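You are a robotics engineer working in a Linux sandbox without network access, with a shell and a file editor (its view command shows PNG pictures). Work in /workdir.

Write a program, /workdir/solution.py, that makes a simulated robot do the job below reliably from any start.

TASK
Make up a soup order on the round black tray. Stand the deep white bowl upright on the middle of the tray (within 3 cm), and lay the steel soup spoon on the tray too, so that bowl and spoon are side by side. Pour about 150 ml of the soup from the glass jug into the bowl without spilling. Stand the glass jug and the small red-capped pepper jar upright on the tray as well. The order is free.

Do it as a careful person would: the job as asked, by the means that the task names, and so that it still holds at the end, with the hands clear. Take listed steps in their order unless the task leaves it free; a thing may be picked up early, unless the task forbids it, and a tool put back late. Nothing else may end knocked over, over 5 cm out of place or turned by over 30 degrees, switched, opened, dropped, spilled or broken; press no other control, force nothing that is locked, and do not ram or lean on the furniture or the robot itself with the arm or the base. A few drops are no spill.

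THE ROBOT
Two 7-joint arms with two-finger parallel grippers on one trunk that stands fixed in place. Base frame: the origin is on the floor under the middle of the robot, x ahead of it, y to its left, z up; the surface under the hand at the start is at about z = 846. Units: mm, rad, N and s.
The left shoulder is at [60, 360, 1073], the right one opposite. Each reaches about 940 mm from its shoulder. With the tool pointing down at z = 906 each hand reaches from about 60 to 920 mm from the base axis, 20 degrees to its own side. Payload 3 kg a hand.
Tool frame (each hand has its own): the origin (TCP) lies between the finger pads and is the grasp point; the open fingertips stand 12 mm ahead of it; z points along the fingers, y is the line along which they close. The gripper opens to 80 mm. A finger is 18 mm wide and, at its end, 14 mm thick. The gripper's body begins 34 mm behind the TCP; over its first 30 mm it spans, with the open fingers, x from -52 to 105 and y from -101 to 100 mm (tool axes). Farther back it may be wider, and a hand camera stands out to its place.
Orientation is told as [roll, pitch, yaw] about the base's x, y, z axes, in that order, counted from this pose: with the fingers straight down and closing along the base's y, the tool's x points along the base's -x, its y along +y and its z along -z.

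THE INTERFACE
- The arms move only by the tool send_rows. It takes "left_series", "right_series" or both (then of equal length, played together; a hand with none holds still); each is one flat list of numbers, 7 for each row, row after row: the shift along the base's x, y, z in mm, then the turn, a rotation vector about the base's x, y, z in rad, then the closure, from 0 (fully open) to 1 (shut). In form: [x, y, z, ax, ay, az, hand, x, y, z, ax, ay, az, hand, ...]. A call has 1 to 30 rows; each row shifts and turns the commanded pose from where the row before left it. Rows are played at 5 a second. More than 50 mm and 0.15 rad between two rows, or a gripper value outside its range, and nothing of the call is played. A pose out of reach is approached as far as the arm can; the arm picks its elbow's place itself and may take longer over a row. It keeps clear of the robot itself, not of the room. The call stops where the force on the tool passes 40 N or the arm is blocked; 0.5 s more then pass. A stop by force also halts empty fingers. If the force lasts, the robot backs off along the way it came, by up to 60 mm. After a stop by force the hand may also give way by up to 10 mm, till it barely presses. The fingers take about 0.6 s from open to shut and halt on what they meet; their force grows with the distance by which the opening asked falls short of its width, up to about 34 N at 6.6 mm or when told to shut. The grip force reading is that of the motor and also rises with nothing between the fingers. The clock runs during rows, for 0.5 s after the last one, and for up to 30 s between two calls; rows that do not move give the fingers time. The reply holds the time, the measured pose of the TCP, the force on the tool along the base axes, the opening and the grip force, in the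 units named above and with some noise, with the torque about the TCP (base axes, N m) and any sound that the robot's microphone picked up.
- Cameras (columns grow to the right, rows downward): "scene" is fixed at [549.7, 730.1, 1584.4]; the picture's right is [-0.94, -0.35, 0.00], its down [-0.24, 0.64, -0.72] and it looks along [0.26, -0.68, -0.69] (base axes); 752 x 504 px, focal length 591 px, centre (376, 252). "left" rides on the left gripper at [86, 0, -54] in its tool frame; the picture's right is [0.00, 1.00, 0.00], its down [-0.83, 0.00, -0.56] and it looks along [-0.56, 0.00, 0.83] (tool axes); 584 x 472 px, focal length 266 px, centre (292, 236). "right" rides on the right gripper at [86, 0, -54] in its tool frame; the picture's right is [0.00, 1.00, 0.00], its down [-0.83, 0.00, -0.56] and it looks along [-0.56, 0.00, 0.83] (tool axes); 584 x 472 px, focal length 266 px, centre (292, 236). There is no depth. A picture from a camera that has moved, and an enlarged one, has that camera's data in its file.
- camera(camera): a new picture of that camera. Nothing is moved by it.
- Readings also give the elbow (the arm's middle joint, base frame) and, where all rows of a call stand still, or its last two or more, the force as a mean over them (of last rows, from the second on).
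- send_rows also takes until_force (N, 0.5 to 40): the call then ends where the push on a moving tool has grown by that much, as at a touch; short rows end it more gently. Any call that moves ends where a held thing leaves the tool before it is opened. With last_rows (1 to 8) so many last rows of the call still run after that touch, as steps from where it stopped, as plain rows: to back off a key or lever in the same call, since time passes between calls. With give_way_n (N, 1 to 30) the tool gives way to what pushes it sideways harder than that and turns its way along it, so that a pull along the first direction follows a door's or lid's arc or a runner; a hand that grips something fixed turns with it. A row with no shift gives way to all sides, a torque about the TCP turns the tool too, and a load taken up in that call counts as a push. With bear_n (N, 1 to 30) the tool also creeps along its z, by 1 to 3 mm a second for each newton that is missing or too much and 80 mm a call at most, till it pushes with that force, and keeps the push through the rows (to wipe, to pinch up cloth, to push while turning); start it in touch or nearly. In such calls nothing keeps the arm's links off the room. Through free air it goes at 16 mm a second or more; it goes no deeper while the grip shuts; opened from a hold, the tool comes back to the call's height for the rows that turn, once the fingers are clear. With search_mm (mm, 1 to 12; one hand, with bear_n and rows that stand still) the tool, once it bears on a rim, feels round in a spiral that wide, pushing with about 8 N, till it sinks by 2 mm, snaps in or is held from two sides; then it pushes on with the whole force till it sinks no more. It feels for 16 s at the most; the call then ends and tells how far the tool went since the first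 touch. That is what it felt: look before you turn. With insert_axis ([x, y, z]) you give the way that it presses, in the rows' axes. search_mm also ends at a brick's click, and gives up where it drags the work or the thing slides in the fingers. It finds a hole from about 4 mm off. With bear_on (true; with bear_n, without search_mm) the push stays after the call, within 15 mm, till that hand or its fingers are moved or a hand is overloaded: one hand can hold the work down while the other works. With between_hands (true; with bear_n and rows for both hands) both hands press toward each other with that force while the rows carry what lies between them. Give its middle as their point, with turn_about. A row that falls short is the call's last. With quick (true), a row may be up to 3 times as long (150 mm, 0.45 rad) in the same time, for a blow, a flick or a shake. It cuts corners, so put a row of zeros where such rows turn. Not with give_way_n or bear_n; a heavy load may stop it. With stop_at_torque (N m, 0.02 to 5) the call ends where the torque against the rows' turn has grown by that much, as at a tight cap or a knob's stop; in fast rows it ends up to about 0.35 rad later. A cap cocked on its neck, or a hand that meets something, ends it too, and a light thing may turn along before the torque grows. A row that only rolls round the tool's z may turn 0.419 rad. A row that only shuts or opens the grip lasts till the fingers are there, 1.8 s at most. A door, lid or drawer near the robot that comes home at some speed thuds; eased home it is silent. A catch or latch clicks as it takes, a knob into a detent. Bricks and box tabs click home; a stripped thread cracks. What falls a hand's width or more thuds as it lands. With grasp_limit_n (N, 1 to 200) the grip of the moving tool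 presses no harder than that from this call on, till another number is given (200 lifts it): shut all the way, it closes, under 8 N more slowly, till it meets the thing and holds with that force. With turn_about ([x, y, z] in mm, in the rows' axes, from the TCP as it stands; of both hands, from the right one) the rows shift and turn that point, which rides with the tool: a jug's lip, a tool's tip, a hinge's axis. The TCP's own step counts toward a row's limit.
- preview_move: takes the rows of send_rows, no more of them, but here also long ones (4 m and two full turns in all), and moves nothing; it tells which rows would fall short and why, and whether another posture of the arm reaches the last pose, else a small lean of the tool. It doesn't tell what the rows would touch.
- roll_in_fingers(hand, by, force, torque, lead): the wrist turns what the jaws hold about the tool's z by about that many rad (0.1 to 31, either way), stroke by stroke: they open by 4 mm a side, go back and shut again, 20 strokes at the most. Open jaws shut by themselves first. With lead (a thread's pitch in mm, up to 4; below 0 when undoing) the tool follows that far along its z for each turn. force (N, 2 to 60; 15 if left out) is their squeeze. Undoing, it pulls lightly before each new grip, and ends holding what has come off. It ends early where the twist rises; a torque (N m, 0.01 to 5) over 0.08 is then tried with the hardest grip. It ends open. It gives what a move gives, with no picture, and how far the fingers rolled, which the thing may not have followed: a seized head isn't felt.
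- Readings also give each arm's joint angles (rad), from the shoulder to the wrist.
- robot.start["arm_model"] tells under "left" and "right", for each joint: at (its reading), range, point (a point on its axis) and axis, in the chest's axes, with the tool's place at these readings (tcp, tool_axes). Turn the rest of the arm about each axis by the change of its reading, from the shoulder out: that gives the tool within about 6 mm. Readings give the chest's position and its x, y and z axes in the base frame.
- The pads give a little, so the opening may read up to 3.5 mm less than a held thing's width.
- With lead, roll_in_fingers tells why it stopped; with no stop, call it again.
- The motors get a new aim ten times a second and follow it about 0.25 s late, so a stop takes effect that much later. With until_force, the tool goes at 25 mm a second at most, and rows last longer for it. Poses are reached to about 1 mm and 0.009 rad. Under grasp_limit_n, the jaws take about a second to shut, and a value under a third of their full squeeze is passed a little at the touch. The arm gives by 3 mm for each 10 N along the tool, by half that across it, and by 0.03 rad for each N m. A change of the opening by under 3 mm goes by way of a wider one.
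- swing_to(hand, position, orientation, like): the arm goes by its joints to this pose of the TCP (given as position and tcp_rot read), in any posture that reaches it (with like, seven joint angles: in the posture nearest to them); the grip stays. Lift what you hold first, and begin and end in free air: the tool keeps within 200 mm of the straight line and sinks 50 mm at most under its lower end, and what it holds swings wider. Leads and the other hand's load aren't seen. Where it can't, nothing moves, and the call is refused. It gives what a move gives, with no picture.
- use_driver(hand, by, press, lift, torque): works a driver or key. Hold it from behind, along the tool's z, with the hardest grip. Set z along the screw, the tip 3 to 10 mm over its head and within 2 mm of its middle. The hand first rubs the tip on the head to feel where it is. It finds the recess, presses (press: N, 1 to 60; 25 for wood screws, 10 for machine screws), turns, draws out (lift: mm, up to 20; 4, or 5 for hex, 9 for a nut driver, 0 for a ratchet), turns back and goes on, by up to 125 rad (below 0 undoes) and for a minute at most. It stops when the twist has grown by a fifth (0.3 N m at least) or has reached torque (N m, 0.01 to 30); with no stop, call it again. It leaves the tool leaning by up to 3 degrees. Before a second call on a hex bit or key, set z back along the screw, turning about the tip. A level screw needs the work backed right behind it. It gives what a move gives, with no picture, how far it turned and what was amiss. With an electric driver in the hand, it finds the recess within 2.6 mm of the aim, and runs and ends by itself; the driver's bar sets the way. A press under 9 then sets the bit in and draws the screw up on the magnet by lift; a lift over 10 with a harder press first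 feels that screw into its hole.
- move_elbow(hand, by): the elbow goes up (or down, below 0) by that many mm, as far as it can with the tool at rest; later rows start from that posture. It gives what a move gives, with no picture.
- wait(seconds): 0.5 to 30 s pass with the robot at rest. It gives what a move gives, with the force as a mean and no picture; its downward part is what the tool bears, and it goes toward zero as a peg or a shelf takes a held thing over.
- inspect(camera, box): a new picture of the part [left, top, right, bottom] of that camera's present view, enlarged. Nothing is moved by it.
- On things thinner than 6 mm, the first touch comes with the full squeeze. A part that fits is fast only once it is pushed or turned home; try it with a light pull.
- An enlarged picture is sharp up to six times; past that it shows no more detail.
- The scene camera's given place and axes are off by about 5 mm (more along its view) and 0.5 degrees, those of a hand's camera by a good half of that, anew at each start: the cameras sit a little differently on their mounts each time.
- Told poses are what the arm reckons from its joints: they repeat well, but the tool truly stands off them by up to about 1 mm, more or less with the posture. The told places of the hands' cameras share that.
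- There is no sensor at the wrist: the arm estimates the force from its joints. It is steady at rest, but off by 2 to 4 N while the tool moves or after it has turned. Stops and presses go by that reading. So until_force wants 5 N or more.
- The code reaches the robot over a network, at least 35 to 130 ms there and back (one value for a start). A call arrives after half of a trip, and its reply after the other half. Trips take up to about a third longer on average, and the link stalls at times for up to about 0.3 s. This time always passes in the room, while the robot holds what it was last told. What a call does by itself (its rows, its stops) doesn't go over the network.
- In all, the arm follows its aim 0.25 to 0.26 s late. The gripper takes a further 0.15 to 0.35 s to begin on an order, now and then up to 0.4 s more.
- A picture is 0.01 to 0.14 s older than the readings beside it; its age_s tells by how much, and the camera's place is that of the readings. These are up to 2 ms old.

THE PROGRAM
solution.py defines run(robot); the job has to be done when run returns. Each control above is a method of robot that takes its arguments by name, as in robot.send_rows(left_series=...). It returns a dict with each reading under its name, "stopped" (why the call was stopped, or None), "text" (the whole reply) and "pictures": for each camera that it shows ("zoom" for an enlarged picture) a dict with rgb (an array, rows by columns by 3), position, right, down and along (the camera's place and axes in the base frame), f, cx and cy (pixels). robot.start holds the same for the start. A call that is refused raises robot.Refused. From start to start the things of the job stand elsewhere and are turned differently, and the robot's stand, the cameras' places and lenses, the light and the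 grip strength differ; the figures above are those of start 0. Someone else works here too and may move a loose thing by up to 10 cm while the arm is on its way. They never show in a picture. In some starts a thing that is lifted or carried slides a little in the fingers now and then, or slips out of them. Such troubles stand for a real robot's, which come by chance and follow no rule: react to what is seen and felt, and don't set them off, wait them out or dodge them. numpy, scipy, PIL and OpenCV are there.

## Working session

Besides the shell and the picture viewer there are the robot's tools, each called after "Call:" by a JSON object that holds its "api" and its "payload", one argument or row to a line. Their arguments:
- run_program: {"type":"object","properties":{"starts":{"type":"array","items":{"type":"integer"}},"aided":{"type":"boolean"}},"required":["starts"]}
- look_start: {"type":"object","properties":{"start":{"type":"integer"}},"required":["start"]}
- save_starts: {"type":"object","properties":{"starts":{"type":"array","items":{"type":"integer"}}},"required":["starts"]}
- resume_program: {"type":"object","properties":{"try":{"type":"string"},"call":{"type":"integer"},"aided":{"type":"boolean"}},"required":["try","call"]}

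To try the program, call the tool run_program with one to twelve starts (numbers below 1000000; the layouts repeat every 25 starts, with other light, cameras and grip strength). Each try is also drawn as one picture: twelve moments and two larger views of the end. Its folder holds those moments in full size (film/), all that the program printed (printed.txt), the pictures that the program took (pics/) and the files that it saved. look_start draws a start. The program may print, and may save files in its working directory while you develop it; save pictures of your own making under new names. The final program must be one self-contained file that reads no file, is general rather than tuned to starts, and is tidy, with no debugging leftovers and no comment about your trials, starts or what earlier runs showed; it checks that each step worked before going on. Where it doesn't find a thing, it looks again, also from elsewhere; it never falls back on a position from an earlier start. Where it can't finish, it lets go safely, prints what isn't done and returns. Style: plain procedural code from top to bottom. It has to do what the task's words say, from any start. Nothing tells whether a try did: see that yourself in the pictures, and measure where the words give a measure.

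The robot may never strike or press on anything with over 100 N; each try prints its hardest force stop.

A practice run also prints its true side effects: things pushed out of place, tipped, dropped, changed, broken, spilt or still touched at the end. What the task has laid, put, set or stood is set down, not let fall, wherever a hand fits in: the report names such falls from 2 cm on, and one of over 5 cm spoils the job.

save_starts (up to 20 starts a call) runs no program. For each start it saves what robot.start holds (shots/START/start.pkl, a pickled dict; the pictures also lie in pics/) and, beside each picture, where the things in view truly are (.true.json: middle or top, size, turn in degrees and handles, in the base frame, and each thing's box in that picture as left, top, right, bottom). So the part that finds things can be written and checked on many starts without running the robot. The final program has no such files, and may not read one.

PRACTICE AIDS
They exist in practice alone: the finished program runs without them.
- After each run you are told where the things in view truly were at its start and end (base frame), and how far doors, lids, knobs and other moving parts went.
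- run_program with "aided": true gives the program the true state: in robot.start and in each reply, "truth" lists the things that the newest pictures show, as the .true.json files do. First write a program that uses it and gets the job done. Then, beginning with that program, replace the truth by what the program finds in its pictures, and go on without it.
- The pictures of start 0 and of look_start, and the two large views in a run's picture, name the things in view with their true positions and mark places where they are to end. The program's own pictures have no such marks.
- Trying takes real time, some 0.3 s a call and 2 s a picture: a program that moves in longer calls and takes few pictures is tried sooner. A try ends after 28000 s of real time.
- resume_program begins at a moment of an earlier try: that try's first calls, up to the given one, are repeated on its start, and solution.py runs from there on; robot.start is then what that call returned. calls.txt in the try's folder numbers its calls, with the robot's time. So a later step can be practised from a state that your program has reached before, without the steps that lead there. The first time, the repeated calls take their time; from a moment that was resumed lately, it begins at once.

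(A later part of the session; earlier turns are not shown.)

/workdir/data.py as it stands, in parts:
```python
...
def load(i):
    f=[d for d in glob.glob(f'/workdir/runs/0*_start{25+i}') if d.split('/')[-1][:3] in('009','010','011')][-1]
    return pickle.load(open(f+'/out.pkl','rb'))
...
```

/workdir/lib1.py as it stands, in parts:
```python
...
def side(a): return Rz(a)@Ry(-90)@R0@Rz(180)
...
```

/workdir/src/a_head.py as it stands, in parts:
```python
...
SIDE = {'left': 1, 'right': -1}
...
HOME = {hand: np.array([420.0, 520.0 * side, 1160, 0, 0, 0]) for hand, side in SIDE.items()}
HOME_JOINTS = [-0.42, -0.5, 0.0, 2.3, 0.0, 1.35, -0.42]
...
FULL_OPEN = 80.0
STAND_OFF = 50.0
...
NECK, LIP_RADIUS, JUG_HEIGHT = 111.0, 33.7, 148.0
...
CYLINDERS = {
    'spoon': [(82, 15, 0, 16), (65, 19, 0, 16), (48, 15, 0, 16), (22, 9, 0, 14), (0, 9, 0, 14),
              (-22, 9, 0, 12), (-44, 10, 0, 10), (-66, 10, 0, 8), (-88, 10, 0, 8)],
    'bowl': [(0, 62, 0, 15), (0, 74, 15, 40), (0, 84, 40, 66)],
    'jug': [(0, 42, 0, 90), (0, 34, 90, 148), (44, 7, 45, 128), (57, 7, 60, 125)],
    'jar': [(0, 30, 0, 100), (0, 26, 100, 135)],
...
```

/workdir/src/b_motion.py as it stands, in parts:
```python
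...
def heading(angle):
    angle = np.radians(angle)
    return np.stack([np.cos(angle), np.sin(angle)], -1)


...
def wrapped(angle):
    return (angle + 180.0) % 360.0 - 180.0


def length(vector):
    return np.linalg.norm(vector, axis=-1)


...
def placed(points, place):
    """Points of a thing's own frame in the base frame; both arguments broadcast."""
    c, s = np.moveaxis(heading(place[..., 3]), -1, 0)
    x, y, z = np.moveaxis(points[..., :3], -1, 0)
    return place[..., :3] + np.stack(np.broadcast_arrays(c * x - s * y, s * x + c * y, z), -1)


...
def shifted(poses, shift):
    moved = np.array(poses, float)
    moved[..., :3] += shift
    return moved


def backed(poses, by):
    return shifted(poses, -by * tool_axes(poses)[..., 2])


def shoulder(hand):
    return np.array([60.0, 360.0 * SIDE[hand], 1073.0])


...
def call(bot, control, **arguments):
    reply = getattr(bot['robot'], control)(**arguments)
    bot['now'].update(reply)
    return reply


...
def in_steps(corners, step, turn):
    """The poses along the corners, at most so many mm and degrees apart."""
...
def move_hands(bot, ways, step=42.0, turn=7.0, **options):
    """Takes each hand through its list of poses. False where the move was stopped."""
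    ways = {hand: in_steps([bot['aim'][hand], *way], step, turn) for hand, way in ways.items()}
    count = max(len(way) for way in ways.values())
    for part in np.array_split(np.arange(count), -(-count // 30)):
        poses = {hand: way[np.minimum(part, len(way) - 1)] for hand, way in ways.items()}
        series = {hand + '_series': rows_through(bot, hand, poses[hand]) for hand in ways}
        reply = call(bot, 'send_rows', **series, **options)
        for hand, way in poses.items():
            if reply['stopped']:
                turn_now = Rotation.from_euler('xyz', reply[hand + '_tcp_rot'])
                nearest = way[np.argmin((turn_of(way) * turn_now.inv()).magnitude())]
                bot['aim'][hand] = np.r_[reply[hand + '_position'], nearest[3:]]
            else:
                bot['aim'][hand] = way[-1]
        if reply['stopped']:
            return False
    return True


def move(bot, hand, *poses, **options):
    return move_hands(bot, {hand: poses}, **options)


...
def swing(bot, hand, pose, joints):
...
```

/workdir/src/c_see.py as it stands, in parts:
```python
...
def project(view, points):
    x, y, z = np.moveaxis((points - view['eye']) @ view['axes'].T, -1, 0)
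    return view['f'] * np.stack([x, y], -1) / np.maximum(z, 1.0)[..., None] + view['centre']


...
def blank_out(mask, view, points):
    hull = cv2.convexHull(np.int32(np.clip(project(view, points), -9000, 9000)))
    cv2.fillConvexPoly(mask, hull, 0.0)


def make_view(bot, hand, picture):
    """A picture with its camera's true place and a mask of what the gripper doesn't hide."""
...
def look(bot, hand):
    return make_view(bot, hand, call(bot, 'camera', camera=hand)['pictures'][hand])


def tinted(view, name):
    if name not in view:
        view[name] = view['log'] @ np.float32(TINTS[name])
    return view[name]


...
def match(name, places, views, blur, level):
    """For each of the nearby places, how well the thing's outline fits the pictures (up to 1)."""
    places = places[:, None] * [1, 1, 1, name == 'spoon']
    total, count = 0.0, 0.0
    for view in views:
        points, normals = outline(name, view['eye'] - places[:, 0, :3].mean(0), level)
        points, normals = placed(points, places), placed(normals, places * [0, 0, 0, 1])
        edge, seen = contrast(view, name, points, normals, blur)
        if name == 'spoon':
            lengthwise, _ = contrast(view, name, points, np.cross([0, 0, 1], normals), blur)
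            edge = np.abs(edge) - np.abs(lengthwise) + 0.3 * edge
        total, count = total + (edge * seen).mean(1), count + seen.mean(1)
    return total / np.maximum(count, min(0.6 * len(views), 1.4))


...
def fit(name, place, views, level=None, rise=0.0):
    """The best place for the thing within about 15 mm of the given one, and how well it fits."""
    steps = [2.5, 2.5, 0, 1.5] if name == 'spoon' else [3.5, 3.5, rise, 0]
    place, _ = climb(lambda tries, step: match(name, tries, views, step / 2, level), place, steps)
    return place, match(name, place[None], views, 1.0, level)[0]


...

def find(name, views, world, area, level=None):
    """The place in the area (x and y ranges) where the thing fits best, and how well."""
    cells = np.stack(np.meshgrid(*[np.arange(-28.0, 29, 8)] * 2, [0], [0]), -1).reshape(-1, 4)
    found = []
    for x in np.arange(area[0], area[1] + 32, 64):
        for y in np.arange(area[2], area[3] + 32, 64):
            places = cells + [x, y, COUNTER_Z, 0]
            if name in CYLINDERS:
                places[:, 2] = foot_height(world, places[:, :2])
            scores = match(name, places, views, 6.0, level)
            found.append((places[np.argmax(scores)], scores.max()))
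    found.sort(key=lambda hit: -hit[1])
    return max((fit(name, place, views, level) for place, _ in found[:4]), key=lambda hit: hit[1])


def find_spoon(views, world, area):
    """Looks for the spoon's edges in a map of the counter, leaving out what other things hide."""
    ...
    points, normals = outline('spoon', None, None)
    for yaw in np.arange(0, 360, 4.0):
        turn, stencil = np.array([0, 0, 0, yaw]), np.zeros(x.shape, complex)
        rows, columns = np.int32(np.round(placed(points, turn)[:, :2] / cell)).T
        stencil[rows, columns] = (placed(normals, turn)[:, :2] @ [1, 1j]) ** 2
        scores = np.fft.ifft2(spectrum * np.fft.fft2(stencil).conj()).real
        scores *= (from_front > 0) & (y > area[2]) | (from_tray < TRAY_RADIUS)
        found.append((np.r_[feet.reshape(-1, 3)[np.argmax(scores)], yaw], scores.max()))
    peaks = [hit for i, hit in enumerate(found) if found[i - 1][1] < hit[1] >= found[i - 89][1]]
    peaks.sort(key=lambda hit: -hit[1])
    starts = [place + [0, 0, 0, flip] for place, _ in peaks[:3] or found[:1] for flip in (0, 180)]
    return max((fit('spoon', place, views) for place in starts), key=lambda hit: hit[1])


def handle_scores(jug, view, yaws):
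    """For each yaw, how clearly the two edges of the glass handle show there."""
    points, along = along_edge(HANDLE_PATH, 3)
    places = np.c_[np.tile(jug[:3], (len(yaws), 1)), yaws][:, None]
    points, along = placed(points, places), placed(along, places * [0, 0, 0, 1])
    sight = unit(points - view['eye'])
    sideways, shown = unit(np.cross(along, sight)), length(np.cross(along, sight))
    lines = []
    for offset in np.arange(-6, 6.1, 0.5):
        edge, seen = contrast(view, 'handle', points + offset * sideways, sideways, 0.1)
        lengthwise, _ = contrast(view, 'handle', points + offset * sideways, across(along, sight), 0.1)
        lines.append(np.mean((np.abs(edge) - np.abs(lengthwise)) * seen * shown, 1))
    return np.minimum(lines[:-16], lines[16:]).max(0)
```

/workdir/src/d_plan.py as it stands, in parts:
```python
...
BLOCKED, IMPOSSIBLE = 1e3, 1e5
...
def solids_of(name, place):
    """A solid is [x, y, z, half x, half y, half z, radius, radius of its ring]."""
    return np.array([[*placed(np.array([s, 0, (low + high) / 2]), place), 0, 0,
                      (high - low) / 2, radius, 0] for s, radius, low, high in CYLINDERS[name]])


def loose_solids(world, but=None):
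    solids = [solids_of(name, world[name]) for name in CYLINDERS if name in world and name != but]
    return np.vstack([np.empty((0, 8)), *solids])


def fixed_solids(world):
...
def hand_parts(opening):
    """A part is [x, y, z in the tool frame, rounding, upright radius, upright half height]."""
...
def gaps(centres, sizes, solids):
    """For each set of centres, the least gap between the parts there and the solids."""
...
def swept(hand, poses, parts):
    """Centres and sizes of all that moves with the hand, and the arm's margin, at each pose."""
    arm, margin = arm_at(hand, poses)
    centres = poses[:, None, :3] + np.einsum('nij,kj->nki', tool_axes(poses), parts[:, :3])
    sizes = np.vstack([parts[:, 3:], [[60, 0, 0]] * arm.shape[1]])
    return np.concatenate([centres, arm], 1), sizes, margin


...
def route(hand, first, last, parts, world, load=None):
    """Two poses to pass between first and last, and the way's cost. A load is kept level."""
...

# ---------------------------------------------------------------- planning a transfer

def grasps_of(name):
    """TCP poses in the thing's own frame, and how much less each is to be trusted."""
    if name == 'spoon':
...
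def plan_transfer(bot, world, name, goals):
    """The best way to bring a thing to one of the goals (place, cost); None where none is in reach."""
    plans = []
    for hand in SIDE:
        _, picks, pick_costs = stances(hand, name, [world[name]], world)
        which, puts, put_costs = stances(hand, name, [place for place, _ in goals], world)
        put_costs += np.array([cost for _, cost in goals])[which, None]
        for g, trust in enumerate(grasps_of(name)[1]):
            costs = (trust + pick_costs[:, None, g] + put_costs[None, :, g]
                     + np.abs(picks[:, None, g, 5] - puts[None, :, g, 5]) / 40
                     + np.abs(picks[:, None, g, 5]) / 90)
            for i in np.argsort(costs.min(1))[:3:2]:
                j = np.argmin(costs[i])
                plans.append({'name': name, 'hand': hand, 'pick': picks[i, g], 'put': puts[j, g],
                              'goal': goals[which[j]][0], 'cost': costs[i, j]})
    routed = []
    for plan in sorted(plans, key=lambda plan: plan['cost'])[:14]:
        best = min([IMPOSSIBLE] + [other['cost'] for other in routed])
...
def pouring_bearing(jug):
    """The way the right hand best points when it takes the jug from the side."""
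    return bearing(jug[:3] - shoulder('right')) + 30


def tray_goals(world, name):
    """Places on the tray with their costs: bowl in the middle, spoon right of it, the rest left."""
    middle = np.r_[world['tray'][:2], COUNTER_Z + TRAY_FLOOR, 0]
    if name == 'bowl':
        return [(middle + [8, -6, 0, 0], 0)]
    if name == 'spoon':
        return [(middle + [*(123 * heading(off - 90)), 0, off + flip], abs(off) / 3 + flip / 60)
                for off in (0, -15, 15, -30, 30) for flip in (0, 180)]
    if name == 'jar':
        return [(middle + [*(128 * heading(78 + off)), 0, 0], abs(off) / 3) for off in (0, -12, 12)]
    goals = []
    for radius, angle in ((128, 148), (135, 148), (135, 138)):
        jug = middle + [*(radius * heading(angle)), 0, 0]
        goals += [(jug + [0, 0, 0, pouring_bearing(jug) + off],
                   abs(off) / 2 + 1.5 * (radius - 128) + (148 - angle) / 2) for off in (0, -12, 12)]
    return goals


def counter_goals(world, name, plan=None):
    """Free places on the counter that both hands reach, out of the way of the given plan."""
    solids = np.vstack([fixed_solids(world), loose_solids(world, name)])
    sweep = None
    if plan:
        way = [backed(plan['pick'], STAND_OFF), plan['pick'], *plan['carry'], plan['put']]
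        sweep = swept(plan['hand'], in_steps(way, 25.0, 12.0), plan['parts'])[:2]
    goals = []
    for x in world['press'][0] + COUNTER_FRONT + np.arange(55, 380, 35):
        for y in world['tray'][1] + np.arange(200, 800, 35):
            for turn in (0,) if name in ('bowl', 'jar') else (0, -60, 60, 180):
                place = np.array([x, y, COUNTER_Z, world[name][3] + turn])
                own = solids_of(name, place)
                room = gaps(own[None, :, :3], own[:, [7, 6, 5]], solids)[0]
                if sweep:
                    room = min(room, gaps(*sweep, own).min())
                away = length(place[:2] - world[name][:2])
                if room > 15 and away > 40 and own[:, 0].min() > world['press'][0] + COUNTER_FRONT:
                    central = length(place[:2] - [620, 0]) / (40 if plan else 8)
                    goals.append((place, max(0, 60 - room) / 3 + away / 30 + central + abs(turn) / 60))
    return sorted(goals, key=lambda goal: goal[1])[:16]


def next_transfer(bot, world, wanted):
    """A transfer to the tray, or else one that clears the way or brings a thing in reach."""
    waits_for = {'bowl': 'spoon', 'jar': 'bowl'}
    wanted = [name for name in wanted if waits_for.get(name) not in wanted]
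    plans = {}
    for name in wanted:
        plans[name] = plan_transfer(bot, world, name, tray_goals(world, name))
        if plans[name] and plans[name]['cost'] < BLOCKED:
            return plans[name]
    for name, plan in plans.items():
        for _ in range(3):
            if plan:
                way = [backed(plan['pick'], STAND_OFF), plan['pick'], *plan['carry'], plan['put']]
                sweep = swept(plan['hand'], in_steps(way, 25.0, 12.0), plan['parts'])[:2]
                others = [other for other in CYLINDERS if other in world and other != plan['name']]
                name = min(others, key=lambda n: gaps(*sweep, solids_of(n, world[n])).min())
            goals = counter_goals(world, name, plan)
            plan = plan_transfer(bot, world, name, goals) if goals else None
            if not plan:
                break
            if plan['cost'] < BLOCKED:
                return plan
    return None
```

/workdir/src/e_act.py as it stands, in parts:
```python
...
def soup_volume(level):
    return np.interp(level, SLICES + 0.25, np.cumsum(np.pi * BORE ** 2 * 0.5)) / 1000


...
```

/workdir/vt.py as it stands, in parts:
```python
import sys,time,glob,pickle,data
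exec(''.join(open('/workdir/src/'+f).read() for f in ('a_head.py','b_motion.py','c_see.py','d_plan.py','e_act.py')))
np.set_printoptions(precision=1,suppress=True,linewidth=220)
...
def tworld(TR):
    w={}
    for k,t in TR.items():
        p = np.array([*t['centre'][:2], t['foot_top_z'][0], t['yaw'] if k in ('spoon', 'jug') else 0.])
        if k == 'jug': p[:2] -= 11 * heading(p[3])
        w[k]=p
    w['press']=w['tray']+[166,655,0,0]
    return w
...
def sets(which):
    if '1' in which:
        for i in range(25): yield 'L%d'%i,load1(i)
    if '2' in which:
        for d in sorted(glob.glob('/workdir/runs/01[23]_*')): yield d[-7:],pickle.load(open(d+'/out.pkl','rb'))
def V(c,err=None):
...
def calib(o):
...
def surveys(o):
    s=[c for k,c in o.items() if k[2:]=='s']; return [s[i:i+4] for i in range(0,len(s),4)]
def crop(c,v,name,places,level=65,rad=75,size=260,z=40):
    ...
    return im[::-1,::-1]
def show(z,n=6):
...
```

```bash
cd /workdir && python -c "
import pickle,numpy as np
np.set_printoptions(precision=0,suppress=True,linewidth=200)
W=pickle.load(open('worlds.pkl','rb'))
for i,w in enumerate(W):
    T=w['tray']; print(i,T[:2],*[(k,(w[k]-T)[[0,1,3]].astype(int).tolist()) for k in ('spoon','bowl','jug','jar')])
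"
```

```text
0 [ 670. -155.] ('spoon', [-37, 339, 40]) ('bowl', [185, 259, 0]) ('jug', [-57, 503, -112]) ('jar', [307, 406, 0])
1 [ 670. -255.] ('spoon', [39, 340, -91]) ('bowl', [185, 259, 0]) ('jug', [-43, 367, -100]) ('jar', [207, 394, 0])
2 [ 670. -305.] ('spoon', [-69, 349, -73]) ('bowl', [185, 259, 0]) ('jug', [-77, 553, -55]) ('jar', [49, 337, 0])
3 [ 670. -205.] ('spoon', [-49, 272, 176]) ('bowl', [185, 259, 0]) ('jug', [-81, 516, -87]) ('jar', [150, 429, 0])
4 [ 670. -255.] ('spoon', [-23, 271, 27]) ('bowl', [185, 259, 0]) ('jug', [-76, 402, 100]) ('jar', [157, 440, 0])
5 [ 670. -255.] ('spoon', [28, 276, 9]) ('bowl', [268, 325, 0]) ('jug', [-58, 549, -77]) ('jar', [82, 428, 0])
6 [ 670. -205.] ('spoon', [-29, 238, -6]) ('bowl', [185, 259, 0]) ('jug', [-71, 633, 128]) ('jar', [-39, 329, 0])
7 [ 670. -255.] ('spoon', [-47, 310, 70]) ('bowl', [185, 259, 0]) ('jug', [-43, 498, -63]) ('jar', [109, 405, 0])
8 [ 670. -255.] ('spoon', [17, 383, -110]) ('bowl', [252, 307, 0]) ('jug', [-72, 571, 107]) ('jar', [-99, 373, 0])
9 [ 670. -255.] ('spoon', [-73, 386, -92]) ('bowl', [185, 259, 0]) ('jug', [-82, 636, 106]) ('jar', [175, 436, 0])
10 [ 670. -205.] ('spoon', [-20, 290, -90]) ('bowl', [192, 370, 0]) ('jug', [-40, 455, -90]) ('jar', [-50, 545, 0])
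11 [ 670. -255.] ('spoon', [-20, 290, -90]) ('bowl', [185, 259, 0]) ('jug', [-90, 499, -84]) ('jar', [268, 424, 0])
12 [ 670. -255.] ('spoon', [-5, 315, 35]) ('bowl', [185, 259, 0]) ('jug', [-69, 600, -90]) ('jar', [-97, 475, 0])
13 [ 670. -155.] ('spoon', [-47, 282, -150]) ('bowl', [185, 259, 0]) ('jug', [-76, 464, 67]) ('jar', [269, 427, 0])
14 [ 670. -205.] ('spoon', [-41, 309, -42]) ('bowl', [185, 259, 0]) ('jug', [-66, 648, -156]) ('jar', [242, 440, 0])
15 [ 670. -205.] ('spoon', [66, 294, -137]) ('bowl', [292, 314, 0]) ('jug', [-69, 467, 104]) ('jar', [76, 422, 0])
16 [ 670. -255.] ('spoon', [-76, 354, -91]) ('bowl', [185, 259, 0]) ('jug', [-82, 530, -13]) ('jar', [139, 435, 0])
17 [ 720. -255.] ('spoon', [-30, 374, -151]) ('bowl', [185, 259, 0]) ('jug', [-72, 514, 71]) ('jar', [199, 403, 0])
18 [670. -55.] ('spoon', [-72, 319, -45]) ('bowl', [185, 259, 0]) ('jug', [-55, 492, -98]) ('jar', [272, 421, 0])
19 [ 720. -205.] ('spoon', [-51, 312, -15]) ('bowl', [189, 298, 0]) ('jug', [-35, 516, 99]) ('jar', [195, 448, 0])
20 [ 670. -255.] ('spoon', [-20, 290, -90]) ('bowl', [185, 259, 0]) ('jug', [-40, 455, -90]) ('jar', [142, 446, 0])
21 [ 620. -505.] ('spoon', [-36, 277, 172]) ('bowl', [185, 259, 0]) ('jug', [-69, 467, -108]) ('jar', [336, 343, 0])
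22 [ 620. -505.] ('spoon', [-31, 352, 3]) ('bowl', [186, 364, 0]) ('jug', [-83, 527, 97]) ('jar', [331, 358, 0])
23 [ 670. -305.] ('spoon', [-62, 331, -58]) ('bowl', [185, 259, 0]) ('jug', [-63, 528, -64]) ('jar', [254, 409, 0])
24 [ 670. -255.] ('spoon', [-42, 307, -178]) ('bowl', [185, 259, 0]) ('jug', [-87, 568, -94]) ('jar', [-91, 447, 0])
```

```bash
cd /workdir && cat > t8.py <<'E'
from vt import *
R={}
for nm,o in sets('2'):
    e=calib(o); last=None
    for k,c in o.items():
        if k[2:] in CYLINDERS: last=k[2:]
        if k[2:]=='held':
            v=V(c,e); w=tworld(c['truth']); side=abs(v['tool'][2,2])<0.1
            p,q=fit(last,w[last]+[5,-4,0,0],[v],33 if side else 66,2.0)
            d=(p-w[last]); d[3]=wrapped(d[3])
            pt,qt=fit('tray',w['tray']+[5,-4,0,0],[v])
            qf=max(fit('tray',w['tray']+[*(60*heading(a)),0,0],[v])[1] for a in range(0,360,45))
            R.setdefault(last+'s'*int(side),[]).append([*d,q*100,*(pt-w['tray'])[:2],qt*100,qf*100])
for n in R: a=np.array(R[n]); print(n,len(a),'\n',a.mean(0),'\n',a.min(0),'\n',a.max(0))
E
python t8.py; cat runs/01[23]_*/printed.txt | sort | uniq -c
```

```text
spoon 15 
 [-0.8 -0.5  0.   0.  60.4  2.1 -1.3 27.2 13.1] 
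 [-4.2 -4.9  0.  -0.9 44.3 -3.  -3.6 20.6  7.9] 
 [ 2.2  2.   0.   1.9 80.4  7.5  2.7 37.8 21. ]
bowl 15 
 [ 0.1  0.5  3.4  0.  72.2  8.6 -3.2 21.3 12.7] 
 [ -2.4  -4.4  -0.3   0.   60.6  -3.8 -15.7  10.2   6.6] 
 [ 2.4  4.6  9.2  0.  81.6 22.7  4.4 29.6 26.8]
jug 14 
 [ 0.7  0.7  1.   0.  72.8  1.6 -0.1 39.3 20.2] 
 [-1.5 -1.7 -5.6  0.  62.5 -2.2 -4.  24.  15.8] 
 [ 2.9  6.2  5.5  0.  85.   5.   3.7 66.3 29.9]
jar 22 
 [ 2.9 -2.5 -1.3  0.  68.2  2.3 -1.2 42.  24. ] 
 [ -1.5 -15.2  -9.    0.   40.1 -13.2  -5.6  20.   12.1] 
 [12.7  3.9  7.9  0.  81.7  9.5  5.4 81.3 34.6]
jugs 14 
 [ 0.5  1.9 -0.9  0.  35.5  6.1  0.9 36.3 24.2] 
 [-2.5 -1.9 -7.4  0.  30.1 -1.1 -4.7 15.2 12.6] 
 [ 3.8  6.5  5.6  0.  38.8 25.   3.  44.8 36.7]
      1 Not done: ['jug']
      1 The bowl is not where it was.
      1 The grip on the jar failed.
      1 The jar did not arrive.
      1 The spoon did not arrive.
      3 The spoon is not where it was.
      1 bowl l err [-6.  0.  0.] tilt 0
      1 bowl r err [-1.  6.  0.] tilt 0
      1 bowl r err [-9.  1.  0.] tilt 0
      1 bowl r err [257. 284.   0.] tilt 0
      1 jar l err [-0.6 -0.2  0. ] tilt 0
      1 jar l err [-0.6 -1.2  0. ] tilt 0
      1 jar r err [-0.6 -0.2  0. ] tilt 0
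      1 jar r err [-1.6  1.8  0. ] tilt 0
      1 jar r err [-1.6 -1.2  0. ] tilt 0
      1 jar r err [0. 0. 0.] tilt 0
      1 jar r err [0.4 0.8 0. ] tilt 0
      3 jar r err [1. 1. 0.] tilt 0
      1 jug l err [-0.1 -0.3  0.5] tilt 0
      1 jug l err [-0.7 -1.1 -0. ] tilt 0
      1 spoon r err [   0.    0. -360.] tilt 0
      1 spoon r err [ 1. -1.  0.] tilt 0
      1 spoon r err [-1.  0. -1.] tilt 0
```

```bash
cd /workdir && cat > t9.py <<'E'
# false-hit levels: hide the true thing
from vt import *
R={n:[] for n in ('tray','press','bowl','jar','jug','spoon')}
for nm,o in sets('2'):
    e=calib(o); S=surveys(o)
    for i in (0,min(len(S)-1,6)):
        s=S[i]; w=tworld(s[-1]['truth']); T=w['tray']; lv=31 if i else 65
        for n in R:
            vs=[V(c,e) for c in s]
            r,h={'tray':(215,20),'press':(220,120),'bowl':(100,70),'jar':(45,145),'jug':(55,90),'spoon':(115,20)}[n]
            for v in vs: blank_out(v['free'],v,np.array([[*(w[n][:2]+r*heading(a)),w[n][2]+z] for a in range(0,360,20) for z in (0,h)]))
            area=(T[0]-150,T[0]+390,T[1]-120,T[1]+800) if n!='tray' else (500,900,-800,500)
            p,q=find_spoon(vs,w,area) if n=='spoon' else find(n,vs,w,area,lv)
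            R[n].append((round(q,2),(p-T)[:2].astype(int).tolist()))
for n in R: print(n,sorted(R[n])[::-1][:6])
E
python t9.py | sed 's/np.float[0-9]*//g'
```

```text
tray [((0.34), [209, 24]), ((0.31), [213, 15]), ((0.31), [210, 23]), ((0.3), [221, 14]), ((0.3), [170, -1]), ((0.29), [225, 14])]
press [((0.14), [-77, -76]), ((0.13), [23, 512]), ((0.13), [-65, -68]), ((0.13), [-66, -64]), ((0.13), [-66, -76]), ((0.13), [-69, -74])]
bowl [((0.4), [184, 173]), ((0.39), [171, 188]), ((0.36), [232, 419]), ((0.35), [271, -80]), ((0.35), [262, -97]), ((0.35), [186, 175])]
jar [((0.38), [206, 742]), ((0.38), [205, 747]), ((0.37), [209, 747]), ((0.37), [47, 760]), ((0.36), [203, 742]), ((0.36), [201, 745])]
jug [((0.48), [30, -28]), ((0.47), [30, -39]), ((0.46), [29, -26]), ((0.4), [30, -24]), ((0.4), [30, -30]), ((0.4), [28, -27])]
spoon [((0.39), [-70, 181]), ((0.35), [-46, 189]), ((0.35), [-54, 186]), ((0.35), [-127, 145]), ((0.33), [101, -178]), ((0.33), [-45, 188])]
```

```bash
cd /workdir && python - <<'E'
import re
s=open('src/c_see.py').read()
s=s.replace("""            edge = np.abs(edge) - np.abs(lengthwise) + 0.3 * edge
""","""            edge = np.abs(edge) - np.abs(lengthwise) + 0.3 * edge
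            edge = 0.5 * edge + 0.5 * np.minimum(edge, edge[:, ::-1])
""")
open('src/c_see.py','w').write(s)
E
cat > t10.py <<'E'
from vt import *
A=[];B=[];C=[];D=[]
for nm,o in sets(sys.argv[1]):
    e=calib(o); S=surveys(o)
    for i,s in enumerate(S[:6]):
        w=tworld(s[-1]['truth']); T=w['tray']; n='spoon'
        vs=[V(c,e) for c in s]; area=(T[0]-150,T[0]+390,T[1]-120,T[1]+800)
        p,q=find_spoon(vs,w,area); d=(p-w[n])[[0,1,3]]; d[2]=wrapped(d[2]); A.append([*d,q*100])
        if i in(0,5):
          for v in vs: blank_out(v['free'],v,np.array([[*(w[n][:2]+115*heading(a)),w[n][2]+z] for a in range(0,360,20) for z in (0,20)]))
          p,q=find_spoon(vs,w,area); B.append((round(float(q),2),(p-T)[:2].astype(int).tolist()))
    for k,c in o.items():
        if k[2:]=='spoon':
            v=V(c,e); w=tworld(c['truth']); 
            if length(v['tcp'][:2]-w['spoon'][:2])>45: continue
            p,q=fit('spoon',w['spoon']+[4,-3,0,2],[v]); d=(p-w['spoon']); d[3]=wrapped(d[3]); d[:3]=placed(d,np.array([0,0,0,-w['spoon'][3]]))
            C.append([*d,100*q,100*max(fit('spoon',w['spoon']+[*(50*heading(a)),0,0],[v])[1] for a in range(0,360,45))])
a=np.array(A); print(a.mean(0),a.std(0),a.min(0),a.max(0),np.sort(a[:,3])[:10]); print(sorted(B)[::-1][:8])
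if C: print(np.array(C))
E
(python t10.py 1 > /tmp/a.txt &); python t10.py 2; cat /tmp/a.txt
```

```text
[-2.4  0.1 -0.1 50.7] [ 2.1  1.9  1.1 13.6] [-6.4 -4.8 -4.1 20.8] [ 3.8  5.8  3.6 79.8] [20.8 25.3 26.1 26.6 27.7 27.9 28.4 28.5 28.8 31.9]
[(0.23, [-154, -125]), (0.23, [-154, -126]), (0.22, [-41, 189]), (0.22, [-48, 180]), (0.22, [-101, 157]), (0.21, [-49, 181]), (0.21, [-70, 181]), (0.19, [122, -159])]
[[-9.7 -0.3  0.  -0.1 46.7 23.8]
 [-1.5  0.6  0.  -0.  51.  29.8]
 [-1.9  1.1  0.   0.2 68.1 16.3]
 [-2.9  0.8  0.   0.3 45.9 22.1]
 [-5.3  0.6  0.  -0.2 65.7 17. ]
 [-2.9  0.4  0.  -0.7 30.4 10.9]
 [ 0.  -0.4  0.  -0.2 48.1 23.2]
 [-0.2  0.6  0.  -0.4 47.5 19.3]
 [-4.4  1.   0.  -0.2 60.3 19.1]
 [-6.   1.   0.  -0.  53.7 17.1]
 [-5.1  0.3  0.  -0.  55.9 24.3]
 [-2.9 -0.5  0.   0.4 64.8 21.9]
 [-5.7  1.1  0.   0.7 59.1 15.7]
 [-3.1 -0.4  0.  -0.2 58.3 21.2]
 [-3.7 -0.3  0.  -0.2 66.4 19.9]
 [-1.5  0.6  0.  -0.6 67.8 24.2]]
[-1.3  1.3  0.3 33.4] [1.9 2.8 1.  6.4] [-4.2 -4.  -2.1 19.3] [ 3.2 11.1  3.9 47.9] [19.3 24.  25.9 27.5 27.9 28.4 29.2 29.3 30.4 32.1]
[(0.34, [-141, 120]), (0.31, [-138, 124]), (0.29, [-140, 122]), (0.29, [-142, 113]), (0.27, [-144, 114]), (0.26, [-141, 123]), (0.25, [-139, 126]), (0.24, [-98, 162])]
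```

```bash
cd /workdir && python - <<'E'
s=open('src/c_see.py').read()
s=s.replace("""            edge = 0.5 * edge + 0.5 * np.minimum(edge, edge[:, ::-1])
""","")
i=s.index("    peaks = [hit for i"); j=s.index("def handle_scores")
s=s[:i]+"""    place, score = max(found, key=lambda hit: hit[1])
    ends = [fit('spoon', place + [0, 0, 0, flip], views) for flip in (0, 180)]
    return max(ends, key=lambda hit: hit[1])[0], score / len(points)


"""+s[j:]
open('src/c_see.py','w').write(s)
E
(python t10.py 1 > /tmp/a.txt &); python t10.py 2 | head -2; cat /tmp/a.txt
```

```text
[-2.3  0.2 -0.1 48.5] [2.  1.9 1.1 9.8] [-6.4 -3.6 -3.7 30.7] [ 3.6  5.9  3.5 70.8] [30.7 32.2 33.2 33.4 33.6 33.8 34.  34.1 34.2 34.2]
[(0.23, [100, -179]), (0.23, [92, -182]), (0.22, [101, -178]), (0.21, [111, -171]), (0.21, [107, -177]), (0.21, [104, -176]), (0.2, [117, -152]), (0.2, [110, -173])]
[-1.1  1.   0.4 38.8] [1.9 2.6 1.1 5.6] [-4.4 -4.1 -2.1 29.6] [ 3.2  8.4  3.3 55.3] [29.6 31.6 31.9 33.6 34.3 34.6 34.8 35.3 35.9 36.3]
[(0.23, [99, -180]), (0.22, [112, -170]), (0.21, [120, -155]), (0.21, [118, -159]), (0.21, [110, -172]), (0.21, [109, -173]), (0.21, [-145, 121]), (0.21, [-149, 112])]
```

```bash
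cd /workdir && grep -l handle_scores t*.py; for f in t4 t5 t6 t7; do echo "--- $f"; cat $f.py; done
```

```text
t6.py
--- t4
from vt import *
import vt
D=[];LV=[]
for nm,o in sets('2'):
    e=calib(o); s=surveys(o)[0]; vs=[V(c,e) for c in s]
    for v in vs:
        for n in ('tray','jug'): tinted(v,n)
        del v['log']
    D.append((vs,tworld(s[-1]['truth'])))
    r=[]
    for k,c in o.items():
        if 'levelz' in k:
            v=V(c,e); v['free'][:]=1; p=tworld(c['truth'])['jug']; p0=p
            for it in range(2):
                L=np.arange(20,80,.25); sc=[match('jug',p[None],[v],.5,l)[0] for l in L]; l=L[np.argmax(sc)]; p,q=fit('jug',p,[v],l)
            r.append((l,soup_volume(l),*(p-p0)[:2],q*100))
    if r: print(nm,np.array(r).ravel(),round(r[0][1]-r[1][1]))
for z in (10,14,16,18,21):
    row=[]
    for r in range(186,195):
        PROFILES['tray']=([z-1,z],[r,r]); row.append(100*np.mean([match('tray',w['tray'][None],vs,0,None) for vs,w in D]))
    print(z,np.array(row))
print(np.array([100*np.mean([match('jug',w['jug'][None],vs,0,l) for vs,w in D]) for l in range(60,71)]))
--- t5
from vt import *
TINTS['w']=(0,3,0)
def ring(vs,p,z,r,n,ab=False):
    out=np.c_[heading(np.arange(0,360,3)),np.zeros(120)]; t=0
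    for v in vs:
        e,s=contrast(v,n,p[:3]+r[:,None,None]*out+[0,0,z],out,0); t=t+((np.abs(e) if ab else e)*s).mean(1)
    return t
F=0
for nm,o in sets('2'):
    if nm=='start71': continue
    e=calib(o); s=surveys(o)[-1]; vs=[V(c,e) for c in s]; p=tworld(s[-1]['truth'])['bowl']
    zs=np.arange(20,52,.5); r=np.arange(60,78,.5); S=np.array([ring(vs,p,z,r,'jug') for z in zs]); i,j=np.unravel_index(S.argmax(),S.shape)
    print(nm,zs[i],r[j],end='; ')
    c=[c for k,c in o.items() if k.endswith('bowl')][-1]
    F=F+np.array([ring([V(c,e)],tworld(c['truth'])['bowl'],z,np.arange(50,72,1.),'w',True) for z in np.arange(0,32,2)])
print(); print(np.arange(50,72)); print((F*100).astype(int))
--- t6
from vt import *
import vt
Y=np.arange(0,360,3.);D=[]
for nm,o in sets('12'):
    e=calib(o); cs=[c for k,c in o.items() if k[2:]=='jz']
    if not cs: continue
    vs=[V(c,e) for c in cs]; w=tworld(cs[0]['truth']); p,q=fit('jug',w['jug'],vs,66)
    for v in vs: v['h0']=tinted(v,'handle').copy(); del v['log'],v['jug']
    D.append((nm,vs,p,w['jug'][3]))
def ev(tag,g=1):
    R=[]
    for nm,vs,p,t in D:
        for v in vs: v['handle']=v['h0']*g
        S=np.array([handle_scores(p,v,Y) for v in vs]); near=np.abs(wrapped(Y-t))<12; far=np.abs(wrapped(Y-t))>22; r=[]
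        for s in (S.mean(0),np.exp(np.log(np.maximum(S,.01)).mean(0)),S.min(0)): r.append(100*s[near].max()/s[far].max())
        R.append(r+[1000*S.mean(0)[near].max()])
    R=np.array(R); print(tag,np.median(R,0),np.sort(R,0)[:3].T.ravel()[:9],flush=True)
def val(P):
    HANDLE_PATH[:]=P.tolist()
    return np.mean([np.mean([handle_scores(p,v,t+np.array([-2,0,2.])) for v in vs],0).max() for nm,vs,p,t in D])
ev('start',.4)
B=np.array([(36,0,123),(48,0,120),(58,0,110),(60,0,64),(46,0,48)],float); best=val(B)
for d in (2,2,1,1):
    for i in range(5):
        for j in (0,2):
            if j==0 and i in(0,4): continue
            for s in (-d,d):
                P=B.copy(); P[i,j]+=s; v=val(P)
                if v>best: B,best=P,v
print(B,best); val(B)
for g in (.15,.25,.4,.6): ev(g,g)
--- t7
from vt import *
R={}; rg=np.random.default_rng(0)
for nm,o in sets('2'):
    e=calib(o); last=None
    for k,c in o.items():
        n=k[2:]
        if n in CYLINDERS or (n=='held' and last=='bowl'):
            tag=n+('side' if abs(c['rot'][1])>1.4 else ''); last=n; held=n=='held'
            if held: n='bowl'
            v=V(c,e); t=tworld(c['truth'])[n]
            if length(t[:2]-c['tcp'][:2])>(110 if n=='bowl' else 70) or (n=='spoon' and length(t[:2]-c['tcp'][:2])>40): continue
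            p,q=fit(n,t+rg.normal(size=4)*[3,3,0,2*(n=='spoon')],[v],66,rise=2*held); d=p-t
            f=[fit(n,t+[*(rg.uniform(30,80)*heading(rg.uniform(0,360))),0,0],[v],66)[1] for _ in range(4)]
            R.setdefault(tag,[]).append([*d,100*q,100*max(f)])
for n in R: a=np.array(R[n]); print(n,len(a),a.mean(0),a.std(0)[:4],a.min(0),a.max(0))
for nm,o in sets('1'):
    e={h:camera_error([V(c) for k,c in o.items() if k[2:]=='start_'+h]) for h in SIDE}; e2=calib(o)
    cs=[c for k,c in o.items() if 'start' in k]; w=tworld(cs[0]['truth']); p,q=find('tray',[V(c,e) for c in cs],{},(500,900,-800,500))
    print(nm,(p-w['tray'])[:2],round(q,2),round(max(length(e[h]-e2[h]) for h in SIDE),1),end='; ')
```

```bash
cd /workdir && python - <<'E'
s=open('src/b_motion.py').read()
s=s.replace('''def shoulder(hand):''','''def moved_with(follower, before, after):
    """A pose or place, shifted and turned as another one went from before to after."""
    turn = wrapped(after[-1] - before[-1])
    return np.r_[placed(follower[:3] - before[:3], np.r_[after[:3], turn]),
                 follower[3:-1], follower[-1] + turn]


def shoulder(hand):''')
s=s.replace('''    """Takes each hand through its list of poses. False where the move was stopped."""''','''    """Takes each hand through its list of poses. False where one was stopped or fell short."""''')
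s=s.replace('''        for hand, way in poses.items():
            if reply['stopped']:
''','''        stopped = reply['stopped'] or any(length(way[-1, :3] - reply[hand + '_position']) > 12
                                          for hand, way in poses.items())
        for hand, way in poses.items():
            if stopped:
''').replace('''        if reply['stopped']:
            return False
    return True''','''        if stopped:
            return False
    return True''')
open('src/b_motion.py','w').write(s)

s=open('src/c_see.py').read()
s=s.replace('''def tinted(view, name):''','''def enlarge(bot, hand, point, radius):
    """An enlarged view of what lies within the radius of the point."""
    whole = look(bot, hand)
    reach = radius * whole['f'] / max((point - whole['eye']) @ whole['axes'][2], radius)
    size = np.array(whole['free'].shape[::-1])
    middle = np.clip(project(whole, point), 0, size)
    box = np.clip([middle - reach, middle + reach], 0, size).astype(int).ravel().tolist()
    return make_view(bot, hand, call(bot, 'inspect', camera=hand, box=box)['pictures']['zoom'])


def tinted(view, name):''')
s=s.replace('''def find(name, views, world, area, level=None):''','''def find(name, views, world, area):''')
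s=s.replace('''    found = []
    for x in np.arange(area[0], area[1] + 32, 64):''','''    level, others, found = world['level'], loose_solids(world), []
    for x in np.arange(area[0], area[1] + 32, 64):''')
s=s.replace('''            scores = match(name, places, views, 6.0, level)
''','''            vacant = gaps(places[:, None, :3] + [0, 0, 30], np.zeros((1, 3)), others) > 0
            scores = match(name, places, views, 6.0, level) * vacant
''')
open('src/c_see.py','w').write(s)

s=open('src/d_plan.py').read()
s=s.replace('''        put_costs += np.array([cost for _, cost in goals])[which, None]
''','''        put_costs += np.array([cost for _, cost in goals])[which, None]
        for failed in bot['failed_grips']:
            pick_costs += 15 * (length(picks - failed) < 14)
''')
i=s.index('def next_transfer')
s=s[:i]+'''def next_transfer(bot, world, wanted):
    """A transfer to the tray, or else one that clears its way or brings the thing in reach."""
    waits_for = {'bowl': 'spoon', 'jar': 'bowl'}
    if bot['clearing_for'] in wanted:
        wanted = [bot['clearing_for']]
    bot['clearing_for'], plans = None, {}
    for name in wanted:
        if waits_for.get(name) not in wanted:
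            plans[name] = plan_transfer(bot, world, name, tray_goals(world, name))
            if plans[name] and plans[name]['cost'] < BLOCKED:
                return plans[name]
    for name, plan in plans.items():
        bot['clearing_for'] = name
        for _ in range(3):
            if plan:
                others = [other for other in CYLINDERS if other in world and other != plan['name']]
                name = min(others, key=lambda n: gaps(*sweep_of(plan), solids_of(n, world[n])).min())
            goals = counter_goals(world, name, plan and sweep_of(plan))
            plan = plan_transfer(bot, world, name, goals) if goals else None
            if not plan:
                break
            if plan['cost'] < BLOCKED:
                return plan
    return None
'''
s=s.replace('''def counter_goals(world, name, plan=None):
    """Free places on the counter that both hands reach, out of the way of the given plan."""
    solids = np.vstack([fixed_solids(world), loose_solids(world, name)])
    sweep = None
    if plan:
        way = [backed(plan['pick'], STAND_OFF), plan['pick'], *plan['carry'], plan['put']]
        sweep = swept(plan['hand'], in_steps(way, 25.0, 12.0), plan['parts'])[:2]
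''','''def sweep_of(plan):
    way = [backed(plan['pick'], STAND_OFF), plan['pick'], *plan['carry'], plan['put']]
    return swept(plan['hand'], in_steps(way, 25.0, 12.0), plan['parts'])[:2]


def counter_goals(world, name, sweep):
    """Free places on the counter that both hands reach, out of the way of the sweep if given."""
    solids = np.vstack([fixed_solids(world), loose_solids(world, name)])
''')
s=s.replace('''        return [(middle + [*(128 * heading(78 + off)), 0, 0], abs(off) / 3) for off in (0, -12, 12)]
''','''        angle = min(78, pouring_bearing(middle + [*(128 * heading(148)), 0, 0]) + 36)
        return [(middle + [*(128 * heading(angle + off)), 0, 0], cost)
                for off, cost in ((0, 0), (-12, 4), (8, 6))]
''')
s=s.replace('''

# ---------------------------------------------------------------- planning a transfer
''','''

def travel(bot, world, hand, pose):
    """Takes the empty hand to the pose, round whatever stands in its way."""
    between, cost = route(hand, bot['aim'][hand], pose, hand_parts(bot['opening'][hand]), world)
    return cost < BLOCKED and move(bot, hand, *between, pose)


def go_home(bot, world, hand):
    parts = hand_parts(bot['opening'][hand])
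    for _ in range(3):
        between, _ = route(hand, bot['aim'][hand], HOME[hand], parts, world)
        if move(bot, hand, *between, HOME[hand]):
            break
        move(bot, hand, shifted(bot['aim'][hand], [0, 0, 40]), step=10.0)
    if np.abs(np.subtract(bot['now'][hand + '_joint angles'], HOME_JOINTS)).max() > 0.5:
        swing(bot, hand, HOME[hand], HOME_JOINTS)


# ---------------------------------------------------------------- planning a transfer
''')
open('src/d_plan.py','w').write(s)
E
grep -n "q\[" runs/013_start52/log.txt | sed -n '1,6p' | cut -c1-330; grep -c swing_to runs/013_*/log.txt
```

```text
1:1.4 send_rows l [629.7, 94.3, 1160.1] aim[0. 0. 0.] w80.0 F[0.5, 0.3, 0.7] q[ 0.3  0.2  0.2  1.6 -0.   1.4  0.5] r [630.4, -305.2, 1160.6] aim[0. 0. 0.] w80.0 F[0.7, -1.0, 1.6] q[ 0.   0.   0.1  1.8 -0.   1.3  0.1]  [] 
4:3.0 send_rows l [630.0, 295.0, 1159.9] aim[0. 0. 0.] w80.0 F[0.0, -0.7, -0.2] q[0.1 0.  0.  1.8 0.  1.3 0.1] r [629.6, -104.5, 1159.4] aim[0. 0. 0.] w80.0 F[0.0, 0.2, 1.0] q[ 0.2  0.2  0.2  1.6 -0.1  1.4  0.5]  [] 
7:6.0 send_rows l [420.7, 520.4, 1159.9] aim[0. 0. 0.] w80.0 F[0.7, -0.1, 1.5] q[-0.1 -0.5 -0.3  2.4 -0.1  1.3 -0.3] r [419.6, -520.0, 1160.6] aim[0. 0. 0.] w80.0 F[1.3, 0.6, 0.3] q[-0.1 -0.5 -0.2  2.4 -0.1  1.3 -0.3]  [] 
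9:11.4 send_rows r [597.1, 60.5, 913.2] aim[0. 0. 0.] w37.8 F[-2.6, -0.5, 1.2] q[ 0.5  0.7  0.3  1.5 -0.5  1.2 -0.9]  [] 
12:14.5 send_rows r [600.9, 43.7, 866.7] aim[  0.  20. 107.] w37.8 F[1.5, 0.5, 0.4] q[ 0.5  0.7  0.3  1.5 -0.5  1.1 -0.9]  [] 
13:15.6 send_rows r [601.3, 43.9, 866.9] aim[  0.  20. 107.] w6.7 F[1.0, -0.4, 0.0] q[ 0.5  0.7  0.3  1.5 -0.5  1.1 -0.9]  [] 
runs/013_start52/log.txt:3
runs/013_start55/log.txt:3
runs/013_start56/log.txt:2
runs/013_start58/log.txt:2
runs/013_start60/log.txt:3
runs/013_start62/log.txt:3
runs/013_start64/log.txt:2
runs/013_start65/log.txt:4
runs/013_start68/log.txt:5
runs/013_start69/log.txt:2
runs/013_start72/log.txt:3
runs/013_start74/log.txt:3
```

```bash
cd /workdir && cat > src/d_survey.py <<'E'


# ---------------------------------------------------------------- surveying

# The least fit at which each thing counts as seen in a survey, and at which any does close by.
SURE = {'tray': 0.45, 'press': 0.25, 'bowl': 0.55, 'jar': 0.5, 'jug': 0.42, 'spoon': 0.25}
SURE_CLOSE_BY = 0.38

# Where the hands pass over the counter, ahead and left of the tray's middle; one row a survey.
PASSES = [(-40, -60), (-110, 40), (0, -130)]


def find_things(world, views):
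    """Adds to the world those of the missing things that the views show."""
    for name in [name for name in SURE if name not in world]:
        area = (500, 900, -800, 500)
        if name != 'tray':
            area = np.repeat(world['tray'][:2], 2) + [-150, 390, -120, 800]
        place, quality = (find_spoon(views, world, area) if name == 'spoon'
                          else find(name, views, world, area))
        if quality > SURE[name]:
            world[name] = place
        elif name not in CYLINDERS:
            break


def pass_over(bot, x, y):
    """Pictures from both hands as they move leftward over the counter, side by side."""
    views = []
    for along in (y, y + 220):
        move_hands(bot, {'right': [np.array([x, min(along, 60), 1160, 0, 0, 0])],
                         'left': [np.array([x, max(along + 440, -60), 1160, 0, 0, 0])]})
        views += [look(bot, hand) for hand in SIDE]
    return views


def find_handle(bot, world):
    """Gives the jug the yaw of its handle, from enlarged pictures. False where none shows it."""
    jug, yaws, views = world['jug'], np.arange(-180.0, 180, 2), []
    hand = 'left' if jug[1] > 0 else 'right'
    x, clear = min(jug[0] + 40, world['tray'][0] + 20), False
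    for ahead, aside in ((0, 120), (0, 0), (0, -120), (-70, -60), (-70, 60), (-70, 180)):
        if travel(bot, world, hand, np.array([x + ahead, jug[1] + SIDE[hand] * aside, 1100, 0, 10, 0])):
            views.append(enlarge(bot, hand, jug[:3] + [0, 0, JUG_HEIGHT / 2], 95))
        if len(views) >= 3:
            jug, _ = fit('jug', jug, views, world['level'])
            scores = np.mean([np.log(handle_scores(jug, view, yaws).clip(0.01)) for view in views], 0)
            jug[3] = yaws[np.argmax(scores)]
            lead = scores.max() - scores[np.abs(wrapped(yaws - jug[3])) > 22].max()
            clear = lead * len(views) > 1.2
            if clear:
                world['jug'] = jug
                break
    go_home(bot, world, hand)
    return clear


def survey(bot, world):
    """Finds all loose things anew, and looks again from elsewhere for any that doesn't show."""
    before = {name: world.pop(name) for name in ('tray', *CYLINDERS) if name in world}
    bot['opening'] = dict.fromkeys(SIDE, FULL_OPEN)
    for offset in np.roll(PASSES, -len(bot['failed_grips']), axis=0):
        middle = world.get('tray', before.get('tray', shoulder('right') + [600, 0, 0]))
        find_things(world, pass_over(bot, *(middle[:2] + offset)))
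        if all(name in world for name in SURE):
            break
    move_hands(bot, {hand: [HOME[hand]] for hand in SIDE})
    if 'jug' in world:
        if 'jug' in before and length(before['jug'][:2] - world['jug'][:2]) < 8 and not bot['jug_handled']:
            world['jug'][3] = before['jug'][3]
        elif not find_handle(bot, world):
            del world['jug']
        bot['jug_handled'] = False


def read_level(bot, world):
    """Measures how high the soup stands in the jug, from the side. False where it can't be seen."""
    seen = False
    for aside, height, yaw in ((130, 1000, -80), (150, 1030, -70), (170, 1070, -80)):
        jug, levels = world['jug'], np.arange(12, 100, 0.25)
        if travel(bot, world, 'left', np.array([jug[0] - 20, jug[1] + aside, height, 0, -35, yaw])):
            views = [enlarge(bot, 'left', jug[:3] + [0, 0, 45], 65)]
            for _ in range(2):
                level = max(levels, key=lambda level: match('jug', jug[None], views, 0.5, level)[0])
                jug, quality = fit('jug', jug, views, level)
            seen = quality > SURE_CLOSE_BY
            if seen:
                world['level'] = level
                break
    go_home(bot, world, 'left')
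    return seen
E
cat > t11.py <<'E'
from vt import *
Y=np.arange(-180.,180,2)
for nm,o in sets('12'):
    e=calib(o); cs=[c for k,c in o.items() if k[2:]=='jz']; r=[]
    if cs:
        vs=[V(c,e) for c in cs]; w=tworld(cs[0]['truth']); p,q=fit('jug',w['jug']+[3,-3,0,0],vs,66)
        sc=np.mean([np.log(handle_scores(p,v,Y).clip(.01)) for v in vs],0); y=Y[sc.argmax()]
        r=[*(p-w['jug'])[:2],100*q,wrapped(y-w['jug'][3]),3*(sc.max()-sc[np.abs(wrapped(Y-y))>22].max())]
    for k,c in o.items():
        if 'levelz' in k:
            v=V(c,e); p=tworld(c['truth'])['jug']+[3,3,0,0]
            for it in range(2):
                L=np.arange(12,100,.25); sc=[match('jug',p[None],[v],.5,l)[0] for l in L]; l=L[np.argmax(sc)]; p,q=fit('jug',p,[v],l)
            r+=[l,soup_volume(l),q*100]
    print(nm,np.array(r))
E
sed -i "s/'d_plan.py','e_act.py'/'d_plan.py','d_survey.py','e_act.py'/" vt.py; python t11.py
```

```text
L0 [-1.4 -0.9 66.   2.   3.6]
L1 [-0.1  1.  75.1  0.   3.4]
L2 [ 0.   0.5 71.6  1.   3.7]
L3 [-1.7  0.5 68.8  1.   3.5]
L4 [ 0.7 -2.1 66.9  0.   3.3]
L5 [ 1.2 -0.  64.5 -1.   3.4]
L6 [ 0.7 -2.5 65.1  0.   3.7]
L7 [-1.7  0.7 64.3  1.   3.7]
L8 [-0.9 -3.4 64.8 -1.   3.7]
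L9 [ 0.9 -0.2 75.8  2.   2.9]
L10 [-1.4 -0.4 58.3  2.   4.1]
L11 [ 0.7  1.4 71.4  2.   3.3]
L12 [ 0.9 -2.1 66.5  0.   3.2]
L13 [ 0.  -0.7 69.7  1.   3.7]
L14 [ 0.   1.4 66.9  0.   2.4]
L15 [-1.2 -0.  64.  -2.   2.9]
L16 [-2.6  0.9 70.4  1.   3. ]
L17 [-1.9 -0.9 69.1 -1.   2.6]
L18 [-0.9 -0.4 63.   0.   4.2]
L19 [ 1.1 -1.4 62.  -1.   2.7]
L20 [-0.9  0.5 64.7  2.   5.4]
L21 [ 0.4  0.9 62.1  0.   2.9]
L22 [ 0.2  1.7 70.2 -1.   2. ]
L23 [ 1.1 -0.4 71.4  0.   3.5]
L24 [ 1.2  0.1 74.   2.   2.5]
start50 [ 99.8 372.9  59.9  32.8 111.3  82. ]
start51 [ 66.  261.3  68.1  35.8 124.9  88.8]
start71 []
start52 [ -0.1  -1.1  66.3  -1.    5.   66.  261.3  60.8  35.8 124.9  81.1]
start55 [ -1.    0.5  73.8  -1.    4.2  65.8 260.3  64.2  35.5 123.7  90.1]
start56 [  0.    1.   72.    0.    4.5  66.2 262.3  63.7  99.8 372.9  63. ]
start58 [ -1.4  -1.4  67.7   0.    5.4  65.8 260.3  57.3  33.8 115.8  78. ]
start60 [ -0.9  -1.2  83.1  -2.    4.3  66.5 263.3  52.3  36.2 127.2  78.7]
start62 [ -0.9   0.7  70.7  -1.    5.   66.  261.3  55.7  36.  126.   76.4]
start64 [ -1.7   0.2  80.3   0.    5.2  12.   21.   67.2  37.  130.6  84.6]
start65 [ -0.1  -0.   67.7   0.    4.5  66.2 262.3  56.5  37.2 131.7  71.2]
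start68 [ -1.4   0.2  64.3  -2.    3.4  66.2 262.3  64.4  35.5 123.7  80.2]
start69 [  0.4   0.5  67.4   0.    4.1  65.2 258.3  64.1  34.  116.9  80.8]
start72 [ -0.5  -3.   67.2   2.    4.6  66.  261.3  60.1  37.  130.6  72.6]
start74 [ -0.9   0.5  73.5  -1.    5.1  66.8 264.3  57.4  34.5 119.2  75.8]
```

```bash
cd /workdir && cat > t12.py <<'E'
from vt import *
Z=[]
for nm,o in sets('2'):
    if nm not in('start50','start56','start64'): continue
    e=calib(o)
    for k,c in o.items():
        if 'levelz' in k:
            v=V(c,e); p=tworld(c['truth'])['jug']; L=np.arange(12,100,4.)
            print(nm,np.array([100*match('jug',(p+[3,3,0,0])[None],[v],.5,l)[0] for l in L]).astype(int))
            Z.append(crop(c,v,'jug',[p],66,rad=70,size=400,z=45))
show(Z,3)
E
python t12.py
```

```text
start50 [48 46 39 31 29 32 38 42 35 32 29 27 27 28 29 27 28 29 28 28 30 29]
start50 [53 50 46 30 33 52 37 25 23 22 21 21 21  9 22 22 23 29 25 24 24 24]
start56 [23 25 26 23 30 24 21 34 24 28 28 28 27 20 25 31 24 26 23 19 20 17]
start56 [21 21 22 21 20 24 28 25 15 14 15 17 16  4 16 18 13 16 15 14 18 13]
start64 [ 3 12 13 15 18 12 17 33 22 21 21 19 15  6 11 17 16 16 18 16 15 14]
start64 [22 21 19 18 16 16 18 21 12 10 11  8 11 -6 10 14 11 10  9 14  8  7]
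```

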